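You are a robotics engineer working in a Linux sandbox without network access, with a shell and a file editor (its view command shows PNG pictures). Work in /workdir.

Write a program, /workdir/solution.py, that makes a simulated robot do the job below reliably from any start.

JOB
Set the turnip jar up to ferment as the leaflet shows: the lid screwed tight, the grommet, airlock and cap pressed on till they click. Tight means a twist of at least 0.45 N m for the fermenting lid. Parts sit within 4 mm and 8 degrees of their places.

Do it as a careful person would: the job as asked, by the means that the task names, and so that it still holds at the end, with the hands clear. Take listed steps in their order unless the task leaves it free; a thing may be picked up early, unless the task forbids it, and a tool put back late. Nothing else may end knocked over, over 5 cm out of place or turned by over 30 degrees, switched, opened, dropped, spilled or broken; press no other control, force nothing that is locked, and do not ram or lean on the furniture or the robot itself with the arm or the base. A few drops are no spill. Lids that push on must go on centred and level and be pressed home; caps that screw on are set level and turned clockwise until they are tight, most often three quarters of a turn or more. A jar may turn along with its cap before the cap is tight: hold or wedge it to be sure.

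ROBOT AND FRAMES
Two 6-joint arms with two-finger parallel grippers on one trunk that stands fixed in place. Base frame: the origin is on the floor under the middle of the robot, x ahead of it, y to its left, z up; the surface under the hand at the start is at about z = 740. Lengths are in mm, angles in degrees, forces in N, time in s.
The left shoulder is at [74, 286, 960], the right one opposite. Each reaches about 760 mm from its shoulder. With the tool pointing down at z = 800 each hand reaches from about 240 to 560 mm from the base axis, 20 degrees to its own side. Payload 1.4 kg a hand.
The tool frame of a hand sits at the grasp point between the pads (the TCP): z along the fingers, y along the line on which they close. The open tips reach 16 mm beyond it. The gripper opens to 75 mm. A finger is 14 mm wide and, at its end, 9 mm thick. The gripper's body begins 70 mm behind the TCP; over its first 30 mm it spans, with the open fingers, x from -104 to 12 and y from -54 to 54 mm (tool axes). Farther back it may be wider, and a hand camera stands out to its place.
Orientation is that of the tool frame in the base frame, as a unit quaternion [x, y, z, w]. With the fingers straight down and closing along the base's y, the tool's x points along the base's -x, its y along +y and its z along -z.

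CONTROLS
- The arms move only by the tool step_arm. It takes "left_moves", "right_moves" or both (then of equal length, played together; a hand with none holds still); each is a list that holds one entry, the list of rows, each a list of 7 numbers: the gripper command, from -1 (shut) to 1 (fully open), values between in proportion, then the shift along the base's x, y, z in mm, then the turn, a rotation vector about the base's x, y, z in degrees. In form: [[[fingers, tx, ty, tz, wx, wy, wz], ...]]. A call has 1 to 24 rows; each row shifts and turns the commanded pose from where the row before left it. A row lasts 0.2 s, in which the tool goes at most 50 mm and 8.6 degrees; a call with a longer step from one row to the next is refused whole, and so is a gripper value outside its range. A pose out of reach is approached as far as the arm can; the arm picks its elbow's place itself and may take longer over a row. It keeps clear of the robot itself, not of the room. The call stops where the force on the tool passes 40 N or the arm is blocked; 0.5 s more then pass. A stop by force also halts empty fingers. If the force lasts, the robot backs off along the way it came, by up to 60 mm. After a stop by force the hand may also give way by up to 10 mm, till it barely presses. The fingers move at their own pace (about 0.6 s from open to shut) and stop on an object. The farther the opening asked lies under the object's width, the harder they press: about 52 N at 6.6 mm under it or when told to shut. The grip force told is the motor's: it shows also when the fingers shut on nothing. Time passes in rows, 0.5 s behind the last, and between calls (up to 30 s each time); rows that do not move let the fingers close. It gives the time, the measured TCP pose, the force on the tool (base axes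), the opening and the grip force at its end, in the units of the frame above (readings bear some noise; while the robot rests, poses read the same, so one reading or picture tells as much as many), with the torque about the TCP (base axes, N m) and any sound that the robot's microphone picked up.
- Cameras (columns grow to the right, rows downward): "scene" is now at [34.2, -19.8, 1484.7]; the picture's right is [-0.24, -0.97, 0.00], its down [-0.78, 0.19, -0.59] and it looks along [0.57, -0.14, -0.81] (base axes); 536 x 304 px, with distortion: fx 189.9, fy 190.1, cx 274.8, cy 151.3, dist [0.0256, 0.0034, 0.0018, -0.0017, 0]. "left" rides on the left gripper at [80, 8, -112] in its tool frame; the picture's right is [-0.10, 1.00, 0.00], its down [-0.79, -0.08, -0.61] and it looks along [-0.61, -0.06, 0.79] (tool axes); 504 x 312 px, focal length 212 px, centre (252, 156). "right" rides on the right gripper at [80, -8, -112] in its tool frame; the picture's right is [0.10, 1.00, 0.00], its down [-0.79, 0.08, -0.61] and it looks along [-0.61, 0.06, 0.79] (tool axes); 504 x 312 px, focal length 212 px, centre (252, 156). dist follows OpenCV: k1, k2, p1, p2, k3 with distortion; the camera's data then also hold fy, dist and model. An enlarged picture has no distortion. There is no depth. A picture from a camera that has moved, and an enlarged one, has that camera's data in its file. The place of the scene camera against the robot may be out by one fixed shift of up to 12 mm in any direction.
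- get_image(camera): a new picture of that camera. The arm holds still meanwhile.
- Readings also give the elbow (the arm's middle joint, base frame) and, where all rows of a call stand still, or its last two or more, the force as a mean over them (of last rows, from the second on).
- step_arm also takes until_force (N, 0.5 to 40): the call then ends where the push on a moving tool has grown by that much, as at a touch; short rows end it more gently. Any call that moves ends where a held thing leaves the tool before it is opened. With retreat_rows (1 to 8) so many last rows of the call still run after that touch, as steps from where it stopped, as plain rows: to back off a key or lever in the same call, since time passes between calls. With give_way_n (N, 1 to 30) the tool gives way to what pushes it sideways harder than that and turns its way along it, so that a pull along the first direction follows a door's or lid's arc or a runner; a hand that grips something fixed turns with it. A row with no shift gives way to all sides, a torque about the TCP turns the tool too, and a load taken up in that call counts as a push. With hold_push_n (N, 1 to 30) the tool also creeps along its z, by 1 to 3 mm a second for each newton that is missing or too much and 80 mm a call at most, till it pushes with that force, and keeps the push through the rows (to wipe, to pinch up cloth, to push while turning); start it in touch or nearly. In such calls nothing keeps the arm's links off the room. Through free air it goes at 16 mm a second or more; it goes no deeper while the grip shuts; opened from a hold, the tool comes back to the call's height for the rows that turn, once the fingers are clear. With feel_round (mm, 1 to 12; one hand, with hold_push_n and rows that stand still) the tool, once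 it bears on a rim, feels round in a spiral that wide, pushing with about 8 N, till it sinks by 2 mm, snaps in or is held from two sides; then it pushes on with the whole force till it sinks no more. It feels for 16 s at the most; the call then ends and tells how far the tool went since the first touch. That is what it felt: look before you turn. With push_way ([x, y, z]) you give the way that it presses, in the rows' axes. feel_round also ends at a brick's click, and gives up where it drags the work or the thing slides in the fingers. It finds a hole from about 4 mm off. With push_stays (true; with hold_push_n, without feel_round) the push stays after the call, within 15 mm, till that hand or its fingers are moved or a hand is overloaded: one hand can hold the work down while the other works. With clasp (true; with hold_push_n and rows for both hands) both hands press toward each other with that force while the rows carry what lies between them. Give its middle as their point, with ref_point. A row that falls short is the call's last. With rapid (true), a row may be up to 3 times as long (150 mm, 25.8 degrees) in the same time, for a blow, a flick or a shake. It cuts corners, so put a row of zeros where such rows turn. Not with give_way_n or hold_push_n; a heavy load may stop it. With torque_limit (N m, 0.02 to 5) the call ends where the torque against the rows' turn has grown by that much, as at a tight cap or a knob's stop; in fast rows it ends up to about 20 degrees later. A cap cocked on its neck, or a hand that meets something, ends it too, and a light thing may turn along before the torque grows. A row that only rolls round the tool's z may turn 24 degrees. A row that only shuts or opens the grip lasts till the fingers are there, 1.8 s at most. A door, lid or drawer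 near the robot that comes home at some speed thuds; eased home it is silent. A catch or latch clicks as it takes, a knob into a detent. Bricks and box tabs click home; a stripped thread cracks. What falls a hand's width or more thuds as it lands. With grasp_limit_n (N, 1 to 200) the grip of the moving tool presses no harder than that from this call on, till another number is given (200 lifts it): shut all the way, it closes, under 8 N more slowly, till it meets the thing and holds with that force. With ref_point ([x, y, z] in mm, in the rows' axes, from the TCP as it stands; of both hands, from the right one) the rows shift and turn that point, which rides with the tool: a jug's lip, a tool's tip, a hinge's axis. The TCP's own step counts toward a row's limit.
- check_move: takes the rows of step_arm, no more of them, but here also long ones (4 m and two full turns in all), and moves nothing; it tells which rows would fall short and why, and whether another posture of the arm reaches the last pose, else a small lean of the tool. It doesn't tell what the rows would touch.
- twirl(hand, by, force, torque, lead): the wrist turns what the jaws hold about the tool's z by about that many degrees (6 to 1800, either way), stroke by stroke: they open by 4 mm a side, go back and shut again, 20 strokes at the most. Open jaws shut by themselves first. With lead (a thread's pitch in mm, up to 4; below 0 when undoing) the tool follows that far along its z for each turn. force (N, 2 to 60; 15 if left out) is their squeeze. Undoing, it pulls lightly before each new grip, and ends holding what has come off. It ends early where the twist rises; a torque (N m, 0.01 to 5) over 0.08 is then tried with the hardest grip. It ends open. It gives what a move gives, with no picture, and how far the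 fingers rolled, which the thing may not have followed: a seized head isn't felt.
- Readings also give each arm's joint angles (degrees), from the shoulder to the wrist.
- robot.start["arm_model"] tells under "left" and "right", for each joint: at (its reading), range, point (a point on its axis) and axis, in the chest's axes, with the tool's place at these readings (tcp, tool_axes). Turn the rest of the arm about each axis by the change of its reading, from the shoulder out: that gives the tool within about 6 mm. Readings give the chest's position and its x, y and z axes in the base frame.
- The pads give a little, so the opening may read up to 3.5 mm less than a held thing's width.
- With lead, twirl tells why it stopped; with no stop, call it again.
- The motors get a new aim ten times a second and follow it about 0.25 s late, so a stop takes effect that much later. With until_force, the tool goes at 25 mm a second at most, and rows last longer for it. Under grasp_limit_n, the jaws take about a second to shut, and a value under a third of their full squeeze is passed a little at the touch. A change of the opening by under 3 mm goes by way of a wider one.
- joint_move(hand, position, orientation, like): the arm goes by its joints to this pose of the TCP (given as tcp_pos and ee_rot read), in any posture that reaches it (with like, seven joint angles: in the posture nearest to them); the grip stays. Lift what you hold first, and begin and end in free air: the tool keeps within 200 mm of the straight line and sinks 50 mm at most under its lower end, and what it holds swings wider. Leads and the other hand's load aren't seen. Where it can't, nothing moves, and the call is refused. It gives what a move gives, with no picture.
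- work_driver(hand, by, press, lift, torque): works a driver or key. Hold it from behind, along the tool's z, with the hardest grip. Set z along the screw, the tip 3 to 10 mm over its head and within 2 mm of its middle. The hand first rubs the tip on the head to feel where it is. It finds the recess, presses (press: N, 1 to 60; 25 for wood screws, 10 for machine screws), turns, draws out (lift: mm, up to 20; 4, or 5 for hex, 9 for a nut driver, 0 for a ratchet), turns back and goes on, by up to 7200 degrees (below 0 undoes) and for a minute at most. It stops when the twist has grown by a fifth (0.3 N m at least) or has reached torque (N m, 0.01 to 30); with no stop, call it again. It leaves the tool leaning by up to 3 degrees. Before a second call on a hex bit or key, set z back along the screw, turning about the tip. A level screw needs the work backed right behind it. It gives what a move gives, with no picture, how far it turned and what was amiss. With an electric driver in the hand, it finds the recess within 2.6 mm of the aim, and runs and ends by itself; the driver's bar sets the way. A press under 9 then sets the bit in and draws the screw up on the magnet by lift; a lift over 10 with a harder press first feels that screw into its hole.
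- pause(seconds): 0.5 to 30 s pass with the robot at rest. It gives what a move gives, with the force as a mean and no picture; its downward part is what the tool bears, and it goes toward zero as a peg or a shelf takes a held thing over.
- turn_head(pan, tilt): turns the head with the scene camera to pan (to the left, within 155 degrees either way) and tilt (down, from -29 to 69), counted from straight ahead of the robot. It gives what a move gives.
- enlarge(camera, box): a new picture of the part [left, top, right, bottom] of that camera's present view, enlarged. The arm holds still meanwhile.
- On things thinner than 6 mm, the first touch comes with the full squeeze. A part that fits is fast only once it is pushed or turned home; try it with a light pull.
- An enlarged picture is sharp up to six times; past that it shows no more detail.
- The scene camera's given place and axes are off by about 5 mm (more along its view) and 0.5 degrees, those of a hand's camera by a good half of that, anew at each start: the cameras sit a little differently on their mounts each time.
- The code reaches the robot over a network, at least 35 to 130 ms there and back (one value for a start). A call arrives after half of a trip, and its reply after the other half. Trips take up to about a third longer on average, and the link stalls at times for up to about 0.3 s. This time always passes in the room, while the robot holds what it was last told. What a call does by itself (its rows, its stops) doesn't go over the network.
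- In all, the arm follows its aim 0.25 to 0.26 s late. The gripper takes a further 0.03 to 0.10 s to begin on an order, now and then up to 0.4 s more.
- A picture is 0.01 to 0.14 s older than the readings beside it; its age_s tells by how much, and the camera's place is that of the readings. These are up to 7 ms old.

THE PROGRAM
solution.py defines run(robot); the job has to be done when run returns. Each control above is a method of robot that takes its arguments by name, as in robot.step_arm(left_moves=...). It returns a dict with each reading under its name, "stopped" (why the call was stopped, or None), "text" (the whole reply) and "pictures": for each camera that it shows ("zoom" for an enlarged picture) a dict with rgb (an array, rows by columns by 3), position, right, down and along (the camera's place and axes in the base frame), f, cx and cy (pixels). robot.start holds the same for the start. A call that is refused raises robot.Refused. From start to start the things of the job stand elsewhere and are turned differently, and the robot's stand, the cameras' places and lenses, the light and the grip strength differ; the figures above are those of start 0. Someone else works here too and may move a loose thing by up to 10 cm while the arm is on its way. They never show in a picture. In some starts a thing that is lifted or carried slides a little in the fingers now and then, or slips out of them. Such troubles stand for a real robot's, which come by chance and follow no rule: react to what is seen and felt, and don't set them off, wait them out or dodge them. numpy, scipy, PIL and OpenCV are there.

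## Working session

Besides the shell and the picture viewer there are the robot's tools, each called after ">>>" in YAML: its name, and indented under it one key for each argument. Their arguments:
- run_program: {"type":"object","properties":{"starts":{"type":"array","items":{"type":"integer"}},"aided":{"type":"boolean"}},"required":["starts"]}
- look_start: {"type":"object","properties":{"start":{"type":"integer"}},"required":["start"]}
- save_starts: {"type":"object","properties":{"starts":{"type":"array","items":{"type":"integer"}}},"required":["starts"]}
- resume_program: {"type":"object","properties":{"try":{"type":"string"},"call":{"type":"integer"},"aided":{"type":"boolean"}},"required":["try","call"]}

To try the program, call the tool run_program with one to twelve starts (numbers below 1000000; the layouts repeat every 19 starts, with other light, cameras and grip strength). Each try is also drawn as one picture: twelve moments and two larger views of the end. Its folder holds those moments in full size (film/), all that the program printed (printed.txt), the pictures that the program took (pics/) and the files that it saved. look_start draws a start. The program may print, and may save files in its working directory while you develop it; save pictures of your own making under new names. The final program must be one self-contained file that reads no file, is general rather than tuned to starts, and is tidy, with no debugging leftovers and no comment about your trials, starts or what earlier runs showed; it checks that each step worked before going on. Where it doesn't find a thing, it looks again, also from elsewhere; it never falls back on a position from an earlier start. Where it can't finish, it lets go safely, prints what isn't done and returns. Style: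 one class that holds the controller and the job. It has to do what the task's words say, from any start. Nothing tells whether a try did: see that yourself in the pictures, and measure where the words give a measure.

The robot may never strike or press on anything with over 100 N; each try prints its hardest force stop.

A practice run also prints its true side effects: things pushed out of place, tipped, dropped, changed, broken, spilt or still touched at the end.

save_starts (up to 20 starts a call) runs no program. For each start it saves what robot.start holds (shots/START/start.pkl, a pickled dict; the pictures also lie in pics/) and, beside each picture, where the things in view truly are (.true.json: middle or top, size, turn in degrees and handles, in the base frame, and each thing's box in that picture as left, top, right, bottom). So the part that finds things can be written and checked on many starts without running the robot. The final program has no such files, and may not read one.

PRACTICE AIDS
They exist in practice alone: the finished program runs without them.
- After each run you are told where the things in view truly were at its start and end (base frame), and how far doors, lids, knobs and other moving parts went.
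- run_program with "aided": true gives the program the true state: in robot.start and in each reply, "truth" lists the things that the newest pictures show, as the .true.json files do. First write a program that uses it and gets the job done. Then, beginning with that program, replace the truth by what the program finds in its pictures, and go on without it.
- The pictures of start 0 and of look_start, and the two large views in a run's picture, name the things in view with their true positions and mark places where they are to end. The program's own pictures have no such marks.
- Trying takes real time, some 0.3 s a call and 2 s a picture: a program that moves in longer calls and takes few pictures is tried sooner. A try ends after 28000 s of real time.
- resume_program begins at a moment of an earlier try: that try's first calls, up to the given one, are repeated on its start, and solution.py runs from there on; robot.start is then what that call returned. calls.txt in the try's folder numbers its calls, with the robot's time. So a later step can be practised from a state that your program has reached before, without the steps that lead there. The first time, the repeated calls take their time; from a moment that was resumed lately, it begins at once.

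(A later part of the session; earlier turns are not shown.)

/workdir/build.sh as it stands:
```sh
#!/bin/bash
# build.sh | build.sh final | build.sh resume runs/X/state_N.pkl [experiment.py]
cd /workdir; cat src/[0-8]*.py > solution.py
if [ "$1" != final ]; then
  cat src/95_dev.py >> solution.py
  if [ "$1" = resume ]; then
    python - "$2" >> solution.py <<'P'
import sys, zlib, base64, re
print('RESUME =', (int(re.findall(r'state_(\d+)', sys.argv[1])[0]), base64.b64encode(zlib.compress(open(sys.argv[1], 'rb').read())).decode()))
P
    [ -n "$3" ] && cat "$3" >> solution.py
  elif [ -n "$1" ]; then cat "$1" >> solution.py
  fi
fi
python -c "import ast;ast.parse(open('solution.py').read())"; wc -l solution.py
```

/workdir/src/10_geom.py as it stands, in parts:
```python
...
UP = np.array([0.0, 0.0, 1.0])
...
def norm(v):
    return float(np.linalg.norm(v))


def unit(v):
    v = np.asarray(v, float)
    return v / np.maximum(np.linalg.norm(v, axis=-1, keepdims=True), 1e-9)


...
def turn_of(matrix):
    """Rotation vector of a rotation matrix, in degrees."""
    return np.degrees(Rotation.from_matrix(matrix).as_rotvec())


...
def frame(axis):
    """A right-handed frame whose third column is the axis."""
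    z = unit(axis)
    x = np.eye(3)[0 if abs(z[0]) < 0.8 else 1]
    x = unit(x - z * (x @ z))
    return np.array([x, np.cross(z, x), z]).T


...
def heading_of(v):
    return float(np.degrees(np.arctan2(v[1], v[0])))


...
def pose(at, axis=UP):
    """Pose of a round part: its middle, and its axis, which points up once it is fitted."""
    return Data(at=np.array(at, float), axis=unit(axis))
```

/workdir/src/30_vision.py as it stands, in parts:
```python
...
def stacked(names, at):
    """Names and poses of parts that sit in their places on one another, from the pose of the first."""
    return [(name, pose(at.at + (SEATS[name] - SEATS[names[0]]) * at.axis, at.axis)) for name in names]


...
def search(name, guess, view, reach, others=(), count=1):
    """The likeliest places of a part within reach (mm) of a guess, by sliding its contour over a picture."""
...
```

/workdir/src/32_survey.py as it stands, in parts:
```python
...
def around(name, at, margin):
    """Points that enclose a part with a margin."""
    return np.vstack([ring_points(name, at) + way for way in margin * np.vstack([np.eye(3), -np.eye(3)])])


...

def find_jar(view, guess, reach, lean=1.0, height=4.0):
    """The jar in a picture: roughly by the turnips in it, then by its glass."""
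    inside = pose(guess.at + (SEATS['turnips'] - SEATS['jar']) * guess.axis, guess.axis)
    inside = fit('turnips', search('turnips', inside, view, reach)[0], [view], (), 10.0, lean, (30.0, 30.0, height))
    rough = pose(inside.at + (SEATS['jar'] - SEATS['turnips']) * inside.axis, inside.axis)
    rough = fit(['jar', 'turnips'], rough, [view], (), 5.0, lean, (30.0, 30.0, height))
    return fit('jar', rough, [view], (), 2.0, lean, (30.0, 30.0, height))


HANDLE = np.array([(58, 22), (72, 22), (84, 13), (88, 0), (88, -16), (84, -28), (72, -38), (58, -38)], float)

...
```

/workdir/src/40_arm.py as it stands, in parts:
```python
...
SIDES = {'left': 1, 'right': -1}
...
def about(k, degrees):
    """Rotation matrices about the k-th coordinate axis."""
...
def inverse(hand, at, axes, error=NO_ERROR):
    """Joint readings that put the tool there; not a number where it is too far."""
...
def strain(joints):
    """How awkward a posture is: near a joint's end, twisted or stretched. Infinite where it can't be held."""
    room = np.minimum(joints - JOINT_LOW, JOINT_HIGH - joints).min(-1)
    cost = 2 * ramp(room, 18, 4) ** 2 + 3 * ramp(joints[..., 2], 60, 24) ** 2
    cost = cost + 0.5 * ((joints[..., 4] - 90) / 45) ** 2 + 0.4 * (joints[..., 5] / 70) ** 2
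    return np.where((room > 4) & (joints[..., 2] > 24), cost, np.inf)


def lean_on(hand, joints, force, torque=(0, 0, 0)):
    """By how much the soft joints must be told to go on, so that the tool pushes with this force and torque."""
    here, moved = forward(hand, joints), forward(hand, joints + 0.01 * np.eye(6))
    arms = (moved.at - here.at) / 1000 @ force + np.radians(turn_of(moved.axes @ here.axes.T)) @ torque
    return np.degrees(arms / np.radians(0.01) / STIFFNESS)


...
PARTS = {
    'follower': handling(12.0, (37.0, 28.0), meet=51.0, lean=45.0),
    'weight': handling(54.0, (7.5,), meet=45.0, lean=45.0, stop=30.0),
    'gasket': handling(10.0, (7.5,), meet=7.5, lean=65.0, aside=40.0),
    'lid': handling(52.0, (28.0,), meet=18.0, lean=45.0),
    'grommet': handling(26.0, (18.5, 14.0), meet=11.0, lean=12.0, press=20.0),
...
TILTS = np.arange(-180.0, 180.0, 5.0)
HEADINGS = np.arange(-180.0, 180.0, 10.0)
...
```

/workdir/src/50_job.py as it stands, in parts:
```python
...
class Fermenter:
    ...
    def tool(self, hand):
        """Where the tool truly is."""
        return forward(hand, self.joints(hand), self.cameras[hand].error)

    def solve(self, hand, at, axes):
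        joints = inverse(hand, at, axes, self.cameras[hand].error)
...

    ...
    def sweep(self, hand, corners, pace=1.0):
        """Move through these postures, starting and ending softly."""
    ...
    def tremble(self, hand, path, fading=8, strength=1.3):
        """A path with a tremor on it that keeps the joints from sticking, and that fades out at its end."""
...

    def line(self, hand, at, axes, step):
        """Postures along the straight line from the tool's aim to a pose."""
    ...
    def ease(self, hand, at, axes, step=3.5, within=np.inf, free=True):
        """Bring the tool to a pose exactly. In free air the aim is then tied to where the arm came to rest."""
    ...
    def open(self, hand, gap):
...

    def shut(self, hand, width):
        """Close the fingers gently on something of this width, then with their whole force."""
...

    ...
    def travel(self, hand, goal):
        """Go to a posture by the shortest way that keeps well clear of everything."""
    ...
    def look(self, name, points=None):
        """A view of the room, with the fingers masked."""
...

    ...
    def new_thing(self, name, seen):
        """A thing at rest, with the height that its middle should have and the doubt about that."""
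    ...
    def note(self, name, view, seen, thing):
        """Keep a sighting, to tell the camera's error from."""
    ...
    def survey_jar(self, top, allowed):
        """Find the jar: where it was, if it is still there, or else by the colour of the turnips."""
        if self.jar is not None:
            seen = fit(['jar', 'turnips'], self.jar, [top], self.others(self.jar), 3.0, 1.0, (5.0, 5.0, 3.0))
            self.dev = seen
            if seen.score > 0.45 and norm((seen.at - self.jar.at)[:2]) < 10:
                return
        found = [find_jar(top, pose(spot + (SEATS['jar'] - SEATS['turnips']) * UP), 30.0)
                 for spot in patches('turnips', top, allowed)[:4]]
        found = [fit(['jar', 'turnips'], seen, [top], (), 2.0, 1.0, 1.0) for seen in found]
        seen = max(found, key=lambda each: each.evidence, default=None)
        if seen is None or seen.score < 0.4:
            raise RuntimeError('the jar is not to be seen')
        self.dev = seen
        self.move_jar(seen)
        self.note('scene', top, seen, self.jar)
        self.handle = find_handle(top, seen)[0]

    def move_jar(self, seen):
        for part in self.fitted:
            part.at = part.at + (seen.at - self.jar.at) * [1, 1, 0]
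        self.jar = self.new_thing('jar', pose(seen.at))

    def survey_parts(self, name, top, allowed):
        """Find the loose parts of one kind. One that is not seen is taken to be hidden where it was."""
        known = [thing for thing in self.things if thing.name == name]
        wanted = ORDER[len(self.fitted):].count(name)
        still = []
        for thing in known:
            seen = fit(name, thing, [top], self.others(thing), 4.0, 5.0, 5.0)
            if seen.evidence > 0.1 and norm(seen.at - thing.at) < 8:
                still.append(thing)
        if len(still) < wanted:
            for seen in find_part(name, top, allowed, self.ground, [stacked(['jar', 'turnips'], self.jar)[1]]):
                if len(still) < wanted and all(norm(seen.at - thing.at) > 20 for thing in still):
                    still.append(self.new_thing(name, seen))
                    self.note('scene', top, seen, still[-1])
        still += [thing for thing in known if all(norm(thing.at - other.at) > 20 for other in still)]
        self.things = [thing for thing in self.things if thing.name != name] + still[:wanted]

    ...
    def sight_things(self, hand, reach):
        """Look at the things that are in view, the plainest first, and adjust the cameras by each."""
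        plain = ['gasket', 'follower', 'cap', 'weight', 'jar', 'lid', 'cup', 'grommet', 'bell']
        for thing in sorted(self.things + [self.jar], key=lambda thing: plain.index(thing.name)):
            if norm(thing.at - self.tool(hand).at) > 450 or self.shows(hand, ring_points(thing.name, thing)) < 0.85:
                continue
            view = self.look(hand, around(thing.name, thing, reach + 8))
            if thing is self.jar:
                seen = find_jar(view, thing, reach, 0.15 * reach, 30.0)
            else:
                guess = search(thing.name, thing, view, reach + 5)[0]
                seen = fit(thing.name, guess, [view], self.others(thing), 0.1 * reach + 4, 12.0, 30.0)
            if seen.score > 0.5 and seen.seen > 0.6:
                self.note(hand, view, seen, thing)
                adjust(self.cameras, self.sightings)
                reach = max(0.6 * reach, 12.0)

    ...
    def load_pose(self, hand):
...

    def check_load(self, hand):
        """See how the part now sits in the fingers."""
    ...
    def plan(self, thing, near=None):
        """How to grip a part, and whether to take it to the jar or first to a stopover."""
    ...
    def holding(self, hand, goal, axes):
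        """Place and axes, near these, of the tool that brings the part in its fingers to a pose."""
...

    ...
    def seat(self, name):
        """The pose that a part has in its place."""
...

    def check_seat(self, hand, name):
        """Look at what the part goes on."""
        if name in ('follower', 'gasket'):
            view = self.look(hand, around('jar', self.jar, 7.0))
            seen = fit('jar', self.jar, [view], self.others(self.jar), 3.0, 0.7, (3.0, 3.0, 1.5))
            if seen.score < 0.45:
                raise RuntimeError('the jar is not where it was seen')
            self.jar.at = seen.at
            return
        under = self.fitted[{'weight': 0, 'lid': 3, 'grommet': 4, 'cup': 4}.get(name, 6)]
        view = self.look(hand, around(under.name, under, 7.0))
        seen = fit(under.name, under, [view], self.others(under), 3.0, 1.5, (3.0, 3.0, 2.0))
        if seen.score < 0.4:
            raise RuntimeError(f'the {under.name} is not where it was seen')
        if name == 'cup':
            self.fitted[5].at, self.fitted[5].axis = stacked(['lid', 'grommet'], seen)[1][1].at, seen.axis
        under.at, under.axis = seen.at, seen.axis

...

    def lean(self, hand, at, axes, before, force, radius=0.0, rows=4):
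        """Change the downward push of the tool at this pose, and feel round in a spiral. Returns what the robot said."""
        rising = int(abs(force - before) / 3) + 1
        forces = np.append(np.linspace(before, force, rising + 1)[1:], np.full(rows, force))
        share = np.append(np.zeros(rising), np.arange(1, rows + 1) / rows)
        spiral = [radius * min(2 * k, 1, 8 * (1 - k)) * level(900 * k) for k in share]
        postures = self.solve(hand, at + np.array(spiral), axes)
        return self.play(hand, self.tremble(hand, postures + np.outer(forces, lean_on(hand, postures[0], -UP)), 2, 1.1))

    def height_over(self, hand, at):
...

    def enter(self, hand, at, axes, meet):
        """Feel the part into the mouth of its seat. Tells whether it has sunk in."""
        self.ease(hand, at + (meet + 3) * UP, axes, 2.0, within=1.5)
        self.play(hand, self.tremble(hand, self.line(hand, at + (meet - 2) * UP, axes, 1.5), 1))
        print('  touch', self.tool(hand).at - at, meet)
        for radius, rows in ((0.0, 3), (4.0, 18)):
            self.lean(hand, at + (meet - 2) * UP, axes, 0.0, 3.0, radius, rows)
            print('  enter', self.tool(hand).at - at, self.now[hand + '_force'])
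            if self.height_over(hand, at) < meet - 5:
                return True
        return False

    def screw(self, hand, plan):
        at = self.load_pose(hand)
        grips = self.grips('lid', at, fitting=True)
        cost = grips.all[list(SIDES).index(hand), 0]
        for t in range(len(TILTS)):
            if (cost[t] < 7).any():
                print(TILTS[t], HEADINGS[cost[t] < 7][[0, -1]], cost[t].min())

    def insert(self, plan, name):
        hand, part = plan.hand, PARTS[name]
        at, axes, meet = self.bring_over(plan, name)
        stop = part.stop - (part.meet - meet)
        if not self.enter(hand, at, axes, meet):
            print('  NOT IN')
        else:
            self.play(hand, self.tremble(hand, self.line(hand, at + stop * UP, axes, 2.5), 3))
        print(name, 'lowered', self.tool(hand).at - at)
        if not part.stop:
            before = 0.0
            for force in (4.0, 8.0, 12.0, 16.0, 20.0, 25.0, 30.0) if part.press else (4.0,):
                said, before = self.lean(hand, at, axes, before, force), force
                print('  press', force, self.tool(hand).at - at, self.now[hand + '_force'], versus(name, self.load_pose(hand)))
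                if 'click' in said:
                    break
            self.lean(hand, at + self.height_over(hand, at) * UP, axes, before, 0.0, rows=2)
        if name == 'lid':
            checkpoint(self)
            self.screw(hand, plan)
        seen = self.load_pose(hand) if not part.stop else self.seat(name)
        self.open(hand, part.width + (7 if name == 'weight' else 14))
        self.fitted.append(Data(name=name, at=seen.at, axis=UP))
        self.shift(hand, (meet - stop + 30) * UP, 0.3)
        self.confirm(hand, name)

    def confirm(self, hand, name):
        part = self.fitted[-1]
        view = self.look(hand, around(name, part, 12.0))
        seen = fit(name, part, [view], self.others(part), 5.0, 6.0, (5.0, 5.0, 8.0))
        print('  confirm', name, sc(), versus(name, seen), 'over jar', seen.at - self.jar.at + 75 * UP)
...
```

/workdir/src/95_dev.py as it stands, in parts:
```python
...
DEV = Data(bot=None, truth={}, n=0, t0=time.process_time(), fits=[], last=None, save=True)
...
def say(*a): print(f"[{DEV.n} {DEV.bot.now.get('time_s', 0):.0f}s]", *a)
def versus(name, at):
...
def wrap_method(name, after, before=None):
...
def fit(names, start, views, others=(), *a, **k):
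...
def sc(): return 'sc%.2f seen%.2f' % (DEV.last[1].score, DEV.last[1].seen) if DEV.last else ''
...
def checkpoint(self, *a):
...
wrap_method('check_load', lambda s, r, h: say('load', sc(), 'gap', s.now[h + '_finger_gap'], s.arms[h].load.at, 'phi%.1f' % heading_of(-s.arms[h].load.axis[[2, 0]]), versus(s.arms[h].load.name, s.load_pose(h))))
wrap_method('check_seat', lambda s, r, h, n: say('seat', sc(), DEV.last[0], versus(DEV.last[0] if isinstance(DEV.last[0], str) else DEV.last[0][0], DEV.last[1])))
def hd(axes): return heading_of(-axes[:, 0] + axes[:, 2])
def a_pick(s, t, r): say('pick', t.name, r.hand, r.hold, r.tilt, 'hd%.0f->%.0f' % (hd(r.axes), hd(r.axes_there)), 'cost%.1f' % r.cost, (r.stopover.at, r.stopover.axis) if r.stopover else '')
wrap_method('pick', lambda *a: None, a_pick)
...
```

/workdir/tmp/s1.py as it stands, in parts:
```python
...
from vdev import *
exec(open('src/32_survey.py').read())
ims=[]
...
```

View /workdir/tmp/a.png

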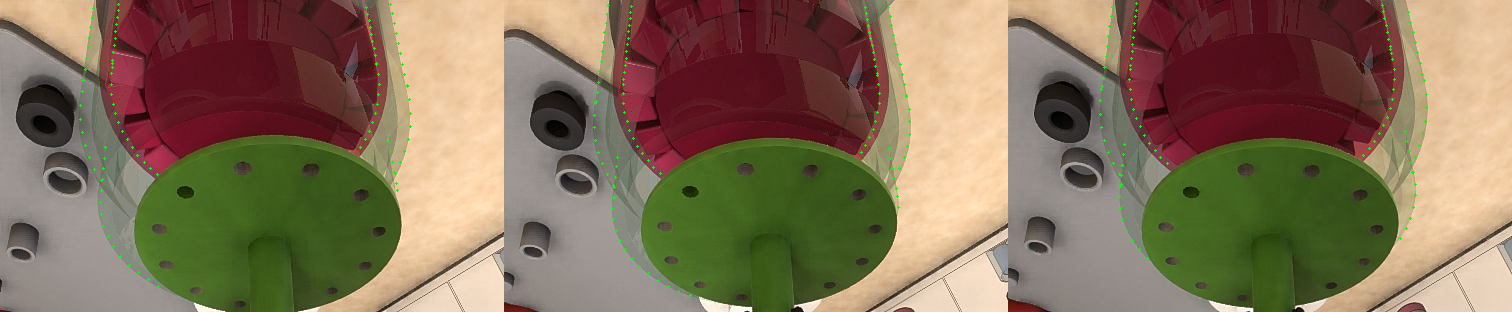

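```bash
cd /workdir && python - <<'E'
p='src/50_job.py'; s=open(p).read()
old=s[s.index("    def check_seat(self"):s.index("    def lean(self")]
new='''    def sight_jar(self, hand):
        """Find the jar anew, by the plainest thing that is fixed to it. Returns how sure its place is."""
        mark = self.fitted[min(len(self.fitted) - 1, 4)] if len(self.fitted) > 3 else self.jar
        others = self.others(mark)
        for reach in (25.0, 120.0):
            view = self.look(hand, around(mark.name, mark, reach))
            if mark is self.jar:
                seen = find_jar(view, mark, reach, others=others[:-1] if False else others)
            else:
                seen = fit(mark.name, search(mark.name, mark, view, reach)[0], [view], others, 7.0, 2.0, (20, 20, 3))
            if seen.score > 0.55 and seen.seen > 0.3:
                self.move_jar(seen.at - mark.at)
                sight = unit(seen.at - view.eye)
                return np.eye(3) + 6 * np.outer(sight, sight)
        raise RuntimeError('the jar is not where it was seen')

    def check_seat(self, hand, name, doubt):
        """Look closely at what the part goes on."""
        under = self.jar if name in ('follower', 'gasket') else self.fitted[
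            {'weight': 0, 'lid': 3, 'grommet': 4, 'cup': 4}.get(name, 6)]
        loose = under.name in ('follower', 'cup')
        view, others = self.look(hand, around(under.name, under, 7.0)), self.others(under)
        seen = fit(under.name, under, [view], others, 5.0 if loose else 3.0, 2.0 if loose else 0.7, doubt * (4 if loose else 0.3))
        if seen.score < 0.4:
            raise RuntimeError(f'the {under.name} is not where it was seen')
        if loose:
            under.at, under.axis = seen.at, seen.axis
        else:
            self.move_jar(seen.at - under.at)

    def bring_over(self, plan, name):
        """Hold the part just over its seat, lined up by the camera. Returns the tool's pose with the part home."""
        hand, part, axes = plan.hand, PARTS[name], plan.axes_there
        meet = part.meet - (14 * (len(self.fitted) - 1) if name == 'weight' else 0)
        at, axes = self.holding(hand, self.seat(name), axes)
        back = unit((axes[:, 0] - axes[:, 2]) * [1, 1, 0])
        ways = [(meet + 35) * UP + 35 * back + side * axes[:, 1] for side in (-85, 85, -50, 50)]
        postures = inverse(hand, at + ways, axes, self.cameras[hand].error)
        self.travel(hand, postures[np.argmin(strain(postures) + [0, 0, 3, 3])])
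        doubt = self.sight_jar(hand)
        at, axes = self.holding(hand, self.seat(name), axes)
        self.travel(hand, self.solve(hand, at + (meet + 20) * UP, axes))
        for _ in range(3):
            self.ease(hand, at + (meet + 9) * UP, axes, 2.0)
            self.check_load(hand)
            self.check_seat(hand, name, doubt)
            at, axes = self.holding(hand, self.seat(name), axes)
            if norm((self.tool(hand).at - at)[:2]) < 4:
                return at, axes, meet
        raise RuntimeError(f'the {name} does not line up')

'''.replace("others=others[:-1] if False else others","others=others")
s=s.replace(old,new)
old=s[s.index("    def move_jar"):s.index("    def survey_parts")]
new='''    def move_jar(self, by):
        for part in self.fitted:
            part.at = part.at + by
        self.jar = self.new_thing('jar', pose(self.jar.at + by))

'''
s=s.replace(old,new)
s=s.replace("""        self.move_jar(seen)
        self.note('scene'""","""        self.jar = self.jar or seen
        self.move_jar((seen.at - self.jar.at) * [1, 1, 0])
        self.note('scene'""")
s=s.replace("seen = find_jar(view, thing, reach, 0.15 * reach, 30.0)","seen = find_jar(view, thing, reach, 0.15 * reach, 30.0)")
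open(p,'w').write(s)
p='src/32_survey.py'; s=open(p).read()
old=s[s.index("def find_jar"):s.index("HANDLE =")]
new='''def find_jar(view, guess, reach, lean=1.0, height=3.0, others=()):
    """The jar in a picture: roughly by the turnips in it, then by its glass."""
    inside, play, found = stacked(['jar', 'turnips'], guess)[1][1], (30.0, 30.0, height), []
    for start in [*search('turnips', inside, view, reach, count=2), inside]:
        start = fit('turnips', start, [view], others, 10.0, lean, play)
        start = pose(start.at + guess.at - inside.at, guess.axis)
        found.append(fit(['jar', 'turnips'], start, [view], others, 5.0, lean, play))
    return fit('jar', max(found, key=lambda seen: seen.evidence), [view], others, 2.0, lean, play)


'''
s=s.replace(old,new); open(p,'w').write(s)
p='src/95_dev.py'; s=open(p).read()
s=s.replace("lambda s, r, h, n: say('seat'","lambda s, r, h, *a: say('seat'")
s=s.replace("def hd(axes)","wrap_method('sight_jar', lambda s, r, h: say('sight', sc(), DEV.last[0], versus(DEV.last[0], DEV.last[1])))\ndef hd(axes)")
s=s.replace("r.hold, r.tilt","np.array(r.hold), r.tilt")
open(p,'w').write(s)
E
./build.sh
```

```text
1731 solution.py
```

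>>> run_program:
  starts: [6]
  aided: true

```text
start 6: the program ran to its end; ended at 350 s after 215 calls; force stops 0; side effects: pj lid is still touched; picture: runs/016_start6/film.png
truly, at the start (base frame, mm): turnip jar middle [407.0, 32.0, 815.0], turned -81.0 degrees; pickle follower middle [366.0, 247.0, 772.0], turned -155.0 degrees; stoneware weight middle [507.0, 360.0, 755.0], turned -103.0 degrees; stoneware weight middle [309.0, 343.0, 747.0], turned 90.0 degrees; jar gasket middle [548.0, 224.0, 761.0], turned -88.0 degrees; airlock bell middle [319.0, -250.0, 757.0], turned 129.0 degrees; fermenting lid middle [567.0, -146.0, 766.0], turned -5.0 degrees; lid grommet middle [381.0, -104.0, 758.0], turned -91.0 degrees; airlock cup middle [607.0, -283.0, 782.0], turned -83.0 degrees; airlock cap middle [448.0, -335.0, 752.0], turned -151.0 degrees; white fermenting board middle [491.0, 277.0, 748.0], turned -88.0 degrees; grey fermenting board middle [482.0, -197.0, 754.0], turned -87.0 degrees
truly, at the end (base frame, mm): turnip jar middle [407.0, 32.0, 815.0], turned -81.0 degrees; pickle follower middle [418.0, 4.0, 862.0], turned 176.0 degrees; stoneware weight middle [399.0, 24.0, 865.0], turned -120.0 degrees; jar gasket middle [410.0, 12.0, 889.0], turned -112.0 degrees; airlock bell middle [319.0, -250.0, 757.0], turned 129.0 degrees; fermenting lid middle [408.0, 12.0, 912.0], turned 24.0 degrees; lid grommet middle [381.0, -104.0, 758.0], turned -91.0 degrees; airlock cap middle [448.0, -335.0, 752.0], turned -151.0 degrees; grey fermenting board middle [482.0, -197.0, 754.0], turned -87.0 degrees; white fermenting board middle [491.0, 277.0, 748.0], turned -88.0 degrees; fermenting leaflet middle [770.0,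 -30.0, 873.0], turned -82.0 degrees
-1.7  3. ] trueT3 yaw-83.0
[174 278s] sight sc0.82 seen0.74 jar [408.9   5.6 818.1] T0.3 err [-1.5 -5.2  3.1] trueT0 yaw-81.0
[177 285s] load sc0.86 seen0.80 gap 9.7 [  1.2 -40.1  12.6] phi25.2 [408.    7.3 902. ] T0.5 err [-1.  -3.7  2. ] trueT1 yaw-113.0
[178 285s] seat sc0.54 seen0.49 jar [409.4   6.7 818.1] T0.6 err [-1.  -4.   3.1] trueT0 yaw-81.0
  touch [ 1.3 -1.2  7.1] 7.5
  enter [-0.  -1.3  5.6] [1.5, -0.9, 1.5]
  enter [ 0.2 -0.8  5.5] [0.6, -2.0, 2.8]
  NOT IN
gasket lowered [ 0.2 -0.8  5.5]
  press 4.0 [-2.5  0.6 -0.8] [-0.5, 1.2, 2.2] [406.8   7.2 890.2] T1.0 err [-3.2 -4.8  0.2] trueT2 yaw-112.0
  confirm gasket sc0.88 seen0.93 [408.6   7.3 892.8] T1.1 err [-1.4 -4.7  3.8] trueT1 yaw-112.0 over jar [ -0.8   0.6 149.7]
[189 310s] --- step 4 lid cpu45
[198 314s] survey ['lid', 'gro', 'cup', 'bel_T162', 'cap'] jar [409.4   6.7 818.1] 98.0 sc0.56
[200 321s] inspect lid sc0.74 seen1.00 [ 566.3 -148.4  766.5] T0.4 err [-0.7 -2.4  0.5] trueT0 yaw-5.0
[200 321s] pick lid right [10.1  0. ] 30.0 hd10->40 cost-1.5 
[204 328s] inspect lid sc0.72 seen1.00 [ 566.4 -150.1  767.1] T0.5 err [-0.6 -4.1  1.1] trueT0 yaw-5.0
[209 339s] load sc0.81 seen0.85 gap 51.0 [ 7.5  0.3 17.4] phi30.6 [ 554.6 -152.8  781.9] T3.3 err [-0.4 -3.8  1.9] trueT3 yaw-6.0
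[211 344s] sight sc0.90 seen0.67 gasket [409.6   9.9 889.8] T2.2 err [-0.4 -2.1  0.8] trueT1 yaw-112.0
[214 350s] load sc0.75 seen0.84 gap 51.0 [ 6.7  0.  17.6] phi30.5 [408.2   8.4 914.2] T1.0 err [ 0.2 -3.6  2.2] trueT1 yaw24.0
[215 350s] RAISE check_seat the gasket is not where it was seen sc0.00 seen0.00
ll last):
  File "solution.py", line 1726, in run
    globals().get('experiment', Fermenter.work)(DEV.bot)
    ~~~~~~~~~~~~~~~~~~~~~~~~~~~~~~~~~~~~~~~~~~~^^^^^^^^^
  File "solution.py", line 1645, in work
    self.step()
    ~~~~~~~~~^^
  File "solution.py", line 1673, in new
    r = old(self, *a, **k)
  File "solution.py", line 1638, in step
    self.insert(plan, name)
    ~~~~~~~~~~~^^^^^^^^^^^^
  File "solution.py", line 1589, in insert
    at, axes, meet = self.bring_over(plan, name)
                     ~~~~~~~~~~~~~~~^^^^^^^^^^^^
  File "solution.py", line 1549, in bring_over
    self.check_seat(hand, name, doubt)
    ~~~~~~~~~~~~~~~^^^^^^^^^^^^^^^^^^^
  File "solution.py", line 1673, in new
    r = old(self, *a, **k)
  File "solution.py", line 1528, in check_seat
    raise RuntimeError(f'the {under.name} is not where it was seen')
RuntimeError: the gasket is not where it was seen

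[215 350s] END cpu49
```

```bash
cd /workdir && cat runs/016_start6/printed.txt | cut -c1-170
```

```text
[12 6s] survey ['fol', 'wei', 'wei', 'gas', 'lid', 'gro', 'cup', 'bel_T162', 'cap'] jar [407.3  18.2 822.8] 98.0 sc0.58
[28 39s] calib left [-0.2  0.3  0.4  4.8 -0.8  1.3 19.  -5.7 -1. ] [-3.  -0.2  1.6] [ 4.8 16.5 13.2 11.6  8.6  8.9] 13
[44 59s] calib right [-0.4 -0.2 -0.1 -1.1  0.5  2.4 -3.1 -0.5  2.1] [ 0.5 -0.4  0.2] [ 4.4 15.3 13.3 12.2  9.5  8.3] 16
[45 62s] --- step 0 follower cpu18
[53 62s] survey ['fol', 'wei', 'wei', 'gas', 'lid', 'gro', 'cup', 'bel_T162', 'cap'] jar [408.3   9.3 815. ] 98.0 sc0.56
[55 69s] inspect follower sc0.91 seen1.00 [361.6 242.8 773.3] T1.2 err [-4.4 -4.2  1.3] trueT0 yaw-155.0
[55 69s] pick follower left [13.  0.] 30.0 hd-10->-40 cost-1.5 
[59 78s] inspect follower sc0.91 seen1.00 [360.5 242.8 774.6] T1.3 err [-5.5 -4.2  2.6] trueT0 yaw-155.0
[64 90s] load sc0.84 seen0.83 gap 10.3 [ 4.8 -0.3 19.7] phi29.6 [355.1 243.2 811.2] T0.6 err [-4.9 -3.8  3.2] trueT1 yaw-155.0
[66 93s] sight sc0.86 seen0.60 jar [408.3   4.7 813.9] T0.4 err [-2.  -6.1 -1.1] trueT0 yaw-81.0
[69 100s] load sc0.91 seen0.83 gap 10.3 [ 5.1 -0.2 19.6] phi29.5 [407.5   5.8 917. ] T0.3 err [-3.5 -6.2  3. ] trueT2 yaw176.0
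[70 100s] seat sc0.61 seen0.49 jar [408.    4.9 815.6] T0.4 err [-2.3 -5.9  0.6] trueT0 yaw-81.0
  touch [-1.4  0.1 47.9] 51.0
  enter [-2.2  2.1 41. ] [-0.8, 0.0, -1.0]
follower lowered [ 0.3 -0.1  3.1]
  press 4.0 [-1.6 -0.2  1.5] [-0.4, 1.4, 3.7] [406.3   4.7 864.2] T0.2 err [-4.7 -5.3  1.2] trueT1 yaw176.0
  confirm follower sc0.92 seen0.90 [409.9   4.2 866.3] T1.5 err [-2.1 -5.8  4.3] trueT0 yaw176.0 over jar [  1.9  -0.7 125.7]
[79 121s] --- step 1 weight cpu26
[88 125s] survey ['wei', 'wei', 'gas', 'lid', 'gro', 'cup', 'bel_T162', 'cap'] jar [408.    4.9 815.6] 98.0 sc0.54
[91 132s] inspect weight sc0.76 seen1.00 [504.3 356.5 754.3] T0.0 err [-2.7 -3.5 -0.7] trueT0 yaw-103.0
[91 132s] pick weight left [0.5 0. ] 25.0 hd10->-40 cost-0.9 
[95 140s] inspect weight sc0.65 seen1.00 [504.8 356.7 755. ] T0.0 err [-2.2 -3.3 -0. ] trueT0 yaw-103.0
[100 151s] load sc0.59 seen0.84 gap 53.0 [ 4.9 -0.1 10.6] phi24.7 [492.8 354.7 779.1] T2.0 err [-1.2 -2.3  1.1] trueT3 yaw-103.0
[102 155s] sight sc0.76 seen0.73 jar [407.9   4.7 817.9] T0.2 err [-2.4 -6.1  2.9] trueT0 yaw-81.0
[105 163s] load sc0.64 seen0.84 gap 53.0 [ 5.1 -0.3 10.2] phi24.5 [409.8   6.8 905.2] T0.6 err [-0.2 -5.2  2.2] trueT2 yaw-153.0
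[106 163s] seat sc0.91 seen0.76 follower [410.7   6.4 866.7] T1.2 err [-1.3 -3.6  4.7] trueT0 yaw176.0
  touch [-0.7 -0.  45.8] 45.0
  enter [-5.1  2.8 41.1] [-0.8, 0.5, 0.9]
  enter [-4.4  3.2 41.1] [-2.5, 1.0, -0.4]
  NOT IN
weight lowered [-4.4  3.2 41.1]
  confirm weight sc0.08 seen0.80 [412.8   5.9 854.9] T2.1 err [ 14.8 -18.1 -10.1] trueT133 yaw-122.0 over jar [  4.9   1.2 112. ]
[113 178s] --- step 2 weight cpu32
[122 182s] survey ['wei', 'gas', 'lid', 'gro', 'cup', 'bel_T162', 'cap'] jar [407.9   4.7 817.9] 98.0 sc0.56
[125 190s] inspect weight sc0.77 seen1.00 [304.  340.3 746.9] T0.0 err [-5.  -2.7 -0.1] trueT0 yaw90.0
[125 190s] pick weight left [0.5 0. ] 20.0 hd-30->-40 cost-0.7 
[129 198s] inspect weight sc0.71 seen1.00 [304.4 338.1 747.7] T0.0 err [-4.6 -4.9  0.7] trueT0 yaw90.0
[134 210s] load sc0.68 seen0.84 gap 52.4 [ 5.3 -0.9 10.5] phi20.0 [294.7 337.7 783.8] T1.4 err [-4.3 -5.3  1.8] trueT2 yaw90.0
[136 214s] sight sc0.81 seen0.86 jar [407.9   6.2 815.3] T0.2 err [-2.4 -4.6  0.3] trueT0 yaw-81.0
[139 221s] load sc0.65 seen0.85 gap 52.4 [ 6.  -0.1  9.8] phi20.4 [410.7  11.1 900.9] T0.5 err [-1.3 -4.9  2.9] trueT0 yaw79.0
[140 221s] seat sc0.86 seen0.53 follower [416.3   0.1 866.5] T1.1 err [-1.7 -3.9  4.5] trueT0 yaw175.0
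[142 225s] load sc0.67 seen0.84 gap 52.4 [ 5.6 -0.5  9.9] phi20.2 [417.9  -0.5 908.4] T1.4 err [-1.1 -6.5  2.4] trueT1 yaw80.0
[143 225s] seat sc0.83 seen0.71 follower [416.1  -0.8 867.2] T0.9 err [-1.9 -4.8  5.2] trueT0 yaw175.0
  touch [ 0.4  0.8 29. ] 31.0
  enter [-2.   0.8 27.3] [0.9, 0.0, 1.1]
  enter [-2.7  2.9 26.8] [0.8, -2.3, 2.7]
  NOT IN
weight lowered [-2.7  2.9 26.8]
  confirm weight sc0.34 seen0.91 [415.6  -0.5 875. ] T2.9 err [-2.4 -4.5  1. ] trueT9 yaw84.0 over jar [  7.6  -6.6 134.7]
[150 242s] --- step 3 gasket cpu39
[159 246s] survey ['gas', 'lid', 'gro', 'cup', 'bel_T162', 'cap'] jar [407.9   6.2 815.3] 98.0 sc0.58
[162 254s] inspect gasket sc0.88 seen1.00 [544.9 220.8 760.7] T0.3 err [-3.1 -3.2 -0.3] trueT0 yaw-88.0
[162 254s] pick gasket left [ 2.6 40. ] 25.0 hd-10->-40 cost-1.0 
[166 261s] inspect gasket sc0.88 seen0.91 [544.8 221.7 762.1] T0.1 err [-3.2 -2.3  1.1] trueT0 yaw-88.0
[171 272s] load sc0.87 seen0.79 gap 9.8 [  0.8 -40.   12.2] phi25.3 [539.1 222.3 787. ] T2.4 err [-2.9 -1.7  3. ] trueT3 yaw-83.0
[174 278s] sight sc0.82 seen0.74 jar [408.9   5.6 818.1] T0.3 err [-1.5 -5.2  3.1] trueT0 yaw-81.0
[177 285s] load sc0.86 seen0.80 gap 9.7 [  1.2 -40.1  12.6] phi25.2 [408.    7.3 902. ] T0.5 err [-1.  -3.7  2. ] trueT1 yaw-113.0
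[178 285s] seat sc0.54 seen0.49 jar [409.4   6.7 818.1] T0.6 err [-1.  -4.   3.1] trueT0 yaw-81.0
  touch [ 1.3 -1.2  7.1] 7.5
  enter [-0.  -1.3  5.6] [1.5, -0.9, 1.5]
  enter [ 0.2 -0.8  5.5] [0.6, -2.0, 2.8]
  NOT IN
gasket lowered [ 0.2 -0.8  5.5]
  press 4.0 [-2.5  0.6 -0.8] [-0.5, 1.2, 2.2] [406.8   7.2 890.2] T1.0 err [-3.2 -4.8  0.2] trueT2 yaw-112.0
  confirm gasket sc0.88 seen0.93 [408.6   7.3 892.8] T1.1 err [-1.4 -4.7  3.8] trueT1 yaw-112.0 over jar [ -0.8   0.6 149.7]
[189 310s] --- step 4 lid cpu45
[198 314s] survey ['lid', 'gro', 'cup', 'bel_T162', 'cap'] jar [409.4   6.7 818.1] 98.0 sc0.56
[200 321s] inspect lid sc0.74 seen1.00 [ 566.3 -148.4  766.5] T0.4 err [-0.7 -2.4  0.5] trueT0 yaw-5.0
[200 321s] pick lid right [10.1  0. ] 30.0 hd10->40 cost-1.5 
[204 328s] inspect lid sc0.72 seen1.00 [ 566.4 -150.1  767.1] T0.5 err [-0.6 -4.1  1.1] trueT0 yaw-5.0
[209 339s] load sc0.81 seen0.85 gap 51.0 [ 7.5  0.3 17.4] phi30.6 [ 554.6 -152.8  781.9] T3.3 err [-0.4 -3.8  1.9] trueT3 yaw-6.0
[211 344s] sight sc0.90 seen0.67 gasket [409.6   9.9 889.8] T2.2 err [-0.4 -2.1  0.8] trueT1 yaw-112.0
[214 350s] load sc0.75 seen0.84 gap 51.0 [ 6.7  0.  17.6] phi30.5 [408.2   8.4 914.2] T1.0 err [ 0.2 -3.6  2.2] trueT1 yaw24.0
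[215 350s] RAISE check_seat the gasket is not where it was seen sc0.00 seen0.00
ll last):
  File "solution.py", line 1726, in run
    globals().get('experiment', Fermenter.work)(DEV.bot)
    ~~~~~~~~~~~~~~~~~~~~~~~~~~~~~~~~~~~~~~~~~~~^^^^^^^^^
  File "solution.py", line 1645, in work
    self.step()
    ~~~~~~~~~^^
  File "solution.py", line 1673, in new
    r = old(self, *a, **k)
  File "solution.py", line 1638, in step
    self.insert(plan, name)
    ~~~~~~~~~~~^^^^^^^^^^^^
  File "solution.py", line 1589, in insert
    at, axes, meet = self.bring_over(plan, name)
                     ~~~~~~~~~~~~~~~^^^^^^^^^^^^
  File "solution.py", line 1549, in bring_over
    self.check_seat(hand, name, doubt)
    ~~~~~~~~~~~~~~~^^^^^^^^^^^^^^^^^^^
  File "solution.py", line 1673, in new
    r = old(self, *a, **k)
  File "solution.py", line 1528, in check_seat
    raise RuntimeError(f'the {under.name} is not where it was seen')
RuntimeError: the gasket is not where it was seen

[215 350s] END cpu49
```

```bash
cd /workdir && python - <<'E'
p='src/50_job.py'; s=open(p).read()
old=s[s.index("    def enter(self"):s.index("    def screw(self")]
new='''    def enter(self, hand, at, axes, meet):
        """Feel the part into the mouth of its seat. Tells whether it has sunk in."""
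        self.ease(hand, at + (meet + 4) * UP, axes, 2.0, within=1.5)
        self.play(hand, self.tremble(hand, self.line(hand, at + (meet - 9) * UP, axes, 1.5), 3))
        print('  touch', self.tool(hand).at - at, meet)
        for radius in (2.5, 4.5):
            height = self.height_over(hand, at)
            if height < meet - 5:
                break
            self.lean(hand, at + (height - 1) * UP, axes, 1.5, 3.0, radius, 18)
            print('  enter', self.tool(hand).at - at, self.now[hand + '_force'])
        return self.height_over(hand, at) < meet - 5

'''
s=s.replace(old,new)
s=s.replace('''        loose = under.name in ('follower', 'cup')
''','''        loose = under.name in ('follower', 'cup')
        if name == 'lid':
            return
''')
old=s[s.index("    def screw(self"):s.index("    def insert(self")]
new='''    def screw(self, hand, plan):
        lid = self.load_pose(hand)
        grips = self.grips('lid', lid, fitting=True)
        cost = grips.all[list(SIDES).index(hand), 0]
        for t in range(len(TILTS)):
            if (cost[t] < 7).any() and t % 2:
                print(TILTS[t], HEADINGS[cost[t] < 7][[0, -1]] + heading_of(frame(lid.axis)[:, 0]), cost[t].min())
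        def truth():
            t = self.now['truth']
            return [(x['centre'], x['tilt'], x['yaw']) for x in t if 'ing lid' in x['name']], [x['yaw'] for x in t if 'turnip' in x['name']]
        here = self.tool(hand)
        axis = pose(self.fitted[3].at)
        axis.at[2] = lid.at[2]
        def swung(degrees, down=0.0):
            spin = about(2, degrees)
            return lid.at + spin @ (here.at - lid.at) - down * UP, spin @ here.axes
        angle_now = 0.0
        for stroke in range(8):
            for _ in range(3 if stroke == 0 else 6):
                path = [self.solve(hand, *swung(angle_now - d, lid.at[2] - self.load_pose(hand).at[2] + 1)) for d in (3, 6, 9, 12, 15)]
                path = np.array(path) + lean_on(hand, path[0], -5 * UP)
                self.play(hand, self.tremble(hand, path, 1, 1.0))
                angle_now -= 15
                got = turn_of(self.tool(hand).axes @ here.axes.T)[2]
                print(stroke, angle_now, 'got %.1f' % got, 'z %.1f' % self.load_pose(hand).at[2], self.now[hand + '_force'], self.now[hand + '_moment'], *truth())
                if abs(self.now[hand + '_moment'][2]) > 1.0:
                    return
            down = lid.at[2] - self.load_pose(hand).at[2]
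            self.ease(hand, *swung(got, down), free=False)
            load = self.arms[hand].load
            self.open(hand, 70)
            self.sweep(hand, [self.solve(hand, *swung(a, down)) for a in np.linspace(got, 45, 8)])
            self.ease(hand, *swung(45, down))
            self.shut(hand, 52)
            self.arms[hand].load, angle_now = load, 45.0
            self.look(hand, around('jar', self.jar, 10))

'''
s=s.replace(old,new)
s=s.replace("            checkpoint(self)\n","")
open(p,'w').write(s)
E
./build.sh resume runs/016_start6/state_189.pkl
```

```text
1763 solution.py
```

>>> resume_program:
  try: "016_start6"
  call: 189
  aided: true

```text
start 6: the program ran to its end; ended at 600 s after 144 calls; force stops 0; side effects: none; picture: runs/017_start6/film.png
truly, at the start (base frame, mm): turnip jar middle [407.0, 32.0, 815.0], turned -81.0 degrees; pickle follower middle [366.0, 247.0, 772.0], turned -155.0 degrees; stoneware weight middle [507.0, 360.0, 755.0], turned -103.0 degrees; stoneware weight middle [309.0, 343.0, 747.0], turned 90.0 degrees; jar gasket middle [548.0, 224.0, 761.0], turned -88.0 degrees; airlock bell middle [319.0, -250.0, 757.0], turned 129.0 degrees; fermenting lid middle [567.0, -146.0, 766.0], turned -5.0 degrees; lid grommet middle [381.0, -104.0, 758.0], turned -91.0 degrees; airlock cup middle [607.0, -283.0, 782.0], turned -83.0 degrees; airlock cap middle [448.0, -335.0, 752.0], turned -151.0 degrees; white fermenting board middle [491.0, 277.0, 748.0], turned -88.0 degrees; grey fermenting board middle [482.0, -197.0, 754.0], turned -87.0 degrees
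truly, at the end (base frame, mm): turnip jar middle [439.0, 9.0, 815.0], turned -177.0 degrees; pickle follower middle [409.0, 2.0, 862.0], turned 89.0 degrees; stoneware weight middle [433.0, 16.0, 864.0], turned 126.0 degrees; stoneware weight middle [409.0, 2.0, 873.0], turned -19.0 degrees; jar gasket middle [419.0, 8.0, 888.0], turned 139.0 degrees; airlock bell middle [319.0, -250.0, 757.0], turned 129.0 degrees; fermenting lid middle [418.0, 8.0, 895.0], turned 146.0 degrees; lid grommet middle [468.0, -124.0, 758.0], turned -91.0 degrees; airlock cup middle [607.0, -283.0, 782.0], turned -83.0 degrees; airlock cap middle [448.0, -335.0, 752.0], turned -151.0 degrees; grey fermenting board middle [482.0, -197.0, 754.0], turned -87.0 degrees; fermenting leaflet middle [770.0, -30.0, 873.0], turned -82.0 degrees; white fermenting board middle [491.0, 277.0, 748.0], turned -88.0 degrees
6 30.0 got 31.7 z 897.8 [3.6, 2.5, 6.2] [-0.14, -0.17, 0.2] [([411.0, 18.0, 897.0], 0, -54.0)] [-115.0]
6 15.0 got 17.1 z 897.5 [1.5, 1.8, 6.8] [-0.06, -0.24, 0.2] [([411.0, 18.0, 896.0], 0, -69.0)] [-116.0]
6 0.0 got 2.3 z 897.4 [1.8, 1.9, 4.5] [0.01, -0.22, 0.24] [([411.0, 18.0, 896.0], 0, -84.0)] [-116.0]
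6 -15.0 got -13.2 z 897.0 [2.4, 1.3, 6.1] [-0.25, 0.09, 0.22] [([415.0, 15.0, 896.0], 0, -99.0)] [-123.0]
6 -30.0 got -28.1 z 896.7 [2.5, 1.5, 5.4] [-0.41, 0.13, 0.23] [([417.0, 13.0, 896.0], 0, -114.0)] [-133.0]
6 -45.0 got -43.8 z 896.5 [-0.4, -1.0, 4.8] [-0.42, 0.12, 0.2] [([419.0, 9.0, 896.0], 0, -130.0)] [-147.0]
7 30.0 got 31.7 z 898.0 [2.6, 1.1, 7.4] [-0.15, -0.04, 0.24] [([418.0, 12.0, 896.0], 0, -140.0)] [-149.0]
7 15.0 got 16.9 z 897.8 [2.4, 0.2, 7.2] [-0.01, -0.14, 0.29] [([418.0, 11.0, 896.0], 0, -154.0)] [-150.0]
7 0.0 got 2.0 z 897.2 [0.7, 0.0, 5.6] [-0.21, -0.05, 0.26] [([418.0, 11.0, 896.0], 0, -169.0)] [-150.0]
7 -15.0 got -12.9 z 897.0 [1.4, -0.2, 4.1] [-0.18, -0.2, 0.29] [([418.0, 11.0, 896.0], 0, 176.0)] [-154.0]
7 -30.0 got -28.3 z 897.0 [2.2, -0.3, 5.3] [-0.24, -0.01, 0.3] [([419.0, 9.0, 895.0], 0, 161.0)] [-165.0]
7 -45.0 got -43.4 z 896.8 [0.8, 0.4, 6.1] [-0.4, 0.14, 0.18] [([420.0, 7.0, 895.0], 0, 146.0)] [-177.0]
  confirm lid sc0.76 seen0.96 [415.9   6.1 897.7] T1.1 err [-2.1 -1.9  2.7] trueT0 yaw146.0 over jar [  3.7  -0.6 152.3]
[317 580s] --- step 5 grommet cpu6
[326 584s] survey ['gro', 'cup', 'bel_T162', 'cap'] jar [412.2   6.7 820.4] 98.0 sc0.49
[329 591s] inspect grommet sc0.59 seen0.97 [ 428.3 -121.4  759.2] T23.7 err [-18.7  -2.4  -1.8] trueT87 yaw-102.0
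[329 591s] pick grommet right [7.8 0. ] 35.0 hd40->40 cost0.8 
[333 600s] inspect grommet sc0.14 seen0.99 None
[333 600s] RAISE pick the grommet has moved sc0.14 seen0.99
Traceback (most recent call last):
  File "solution.py", line 1757, in run
    globals().get('experiment', Fermenter.work)(DEV.bot)
    ~~~~~~~~~~~~~~~~~~~~~~~~~~~~~~~~~~~~~~~~~~~^^^^^^^^^
  File "solution.py", line 1676, in work
    self.step()
    ~~~~~~~~~^^
  File "solution.py", line 1704, in new
    r = old(self, *a, **k)
  File "solution.py", line 1665, in step
    plan = self.fetch(name)
  File "solution.py", line 1444, in fetch
    self.pick(thing, plan)
    ~~~~~~~~~^^^^^^^^^^^^^
  File "solution.py", line 1704, in new
    r = old(self, *a, **k)
  File "solution.py", line 1462, in pick
    raise RuntimeError(f'the {name} has moved')
RuntimeError: the grommet has moved

[333 600s] END cpu11
```

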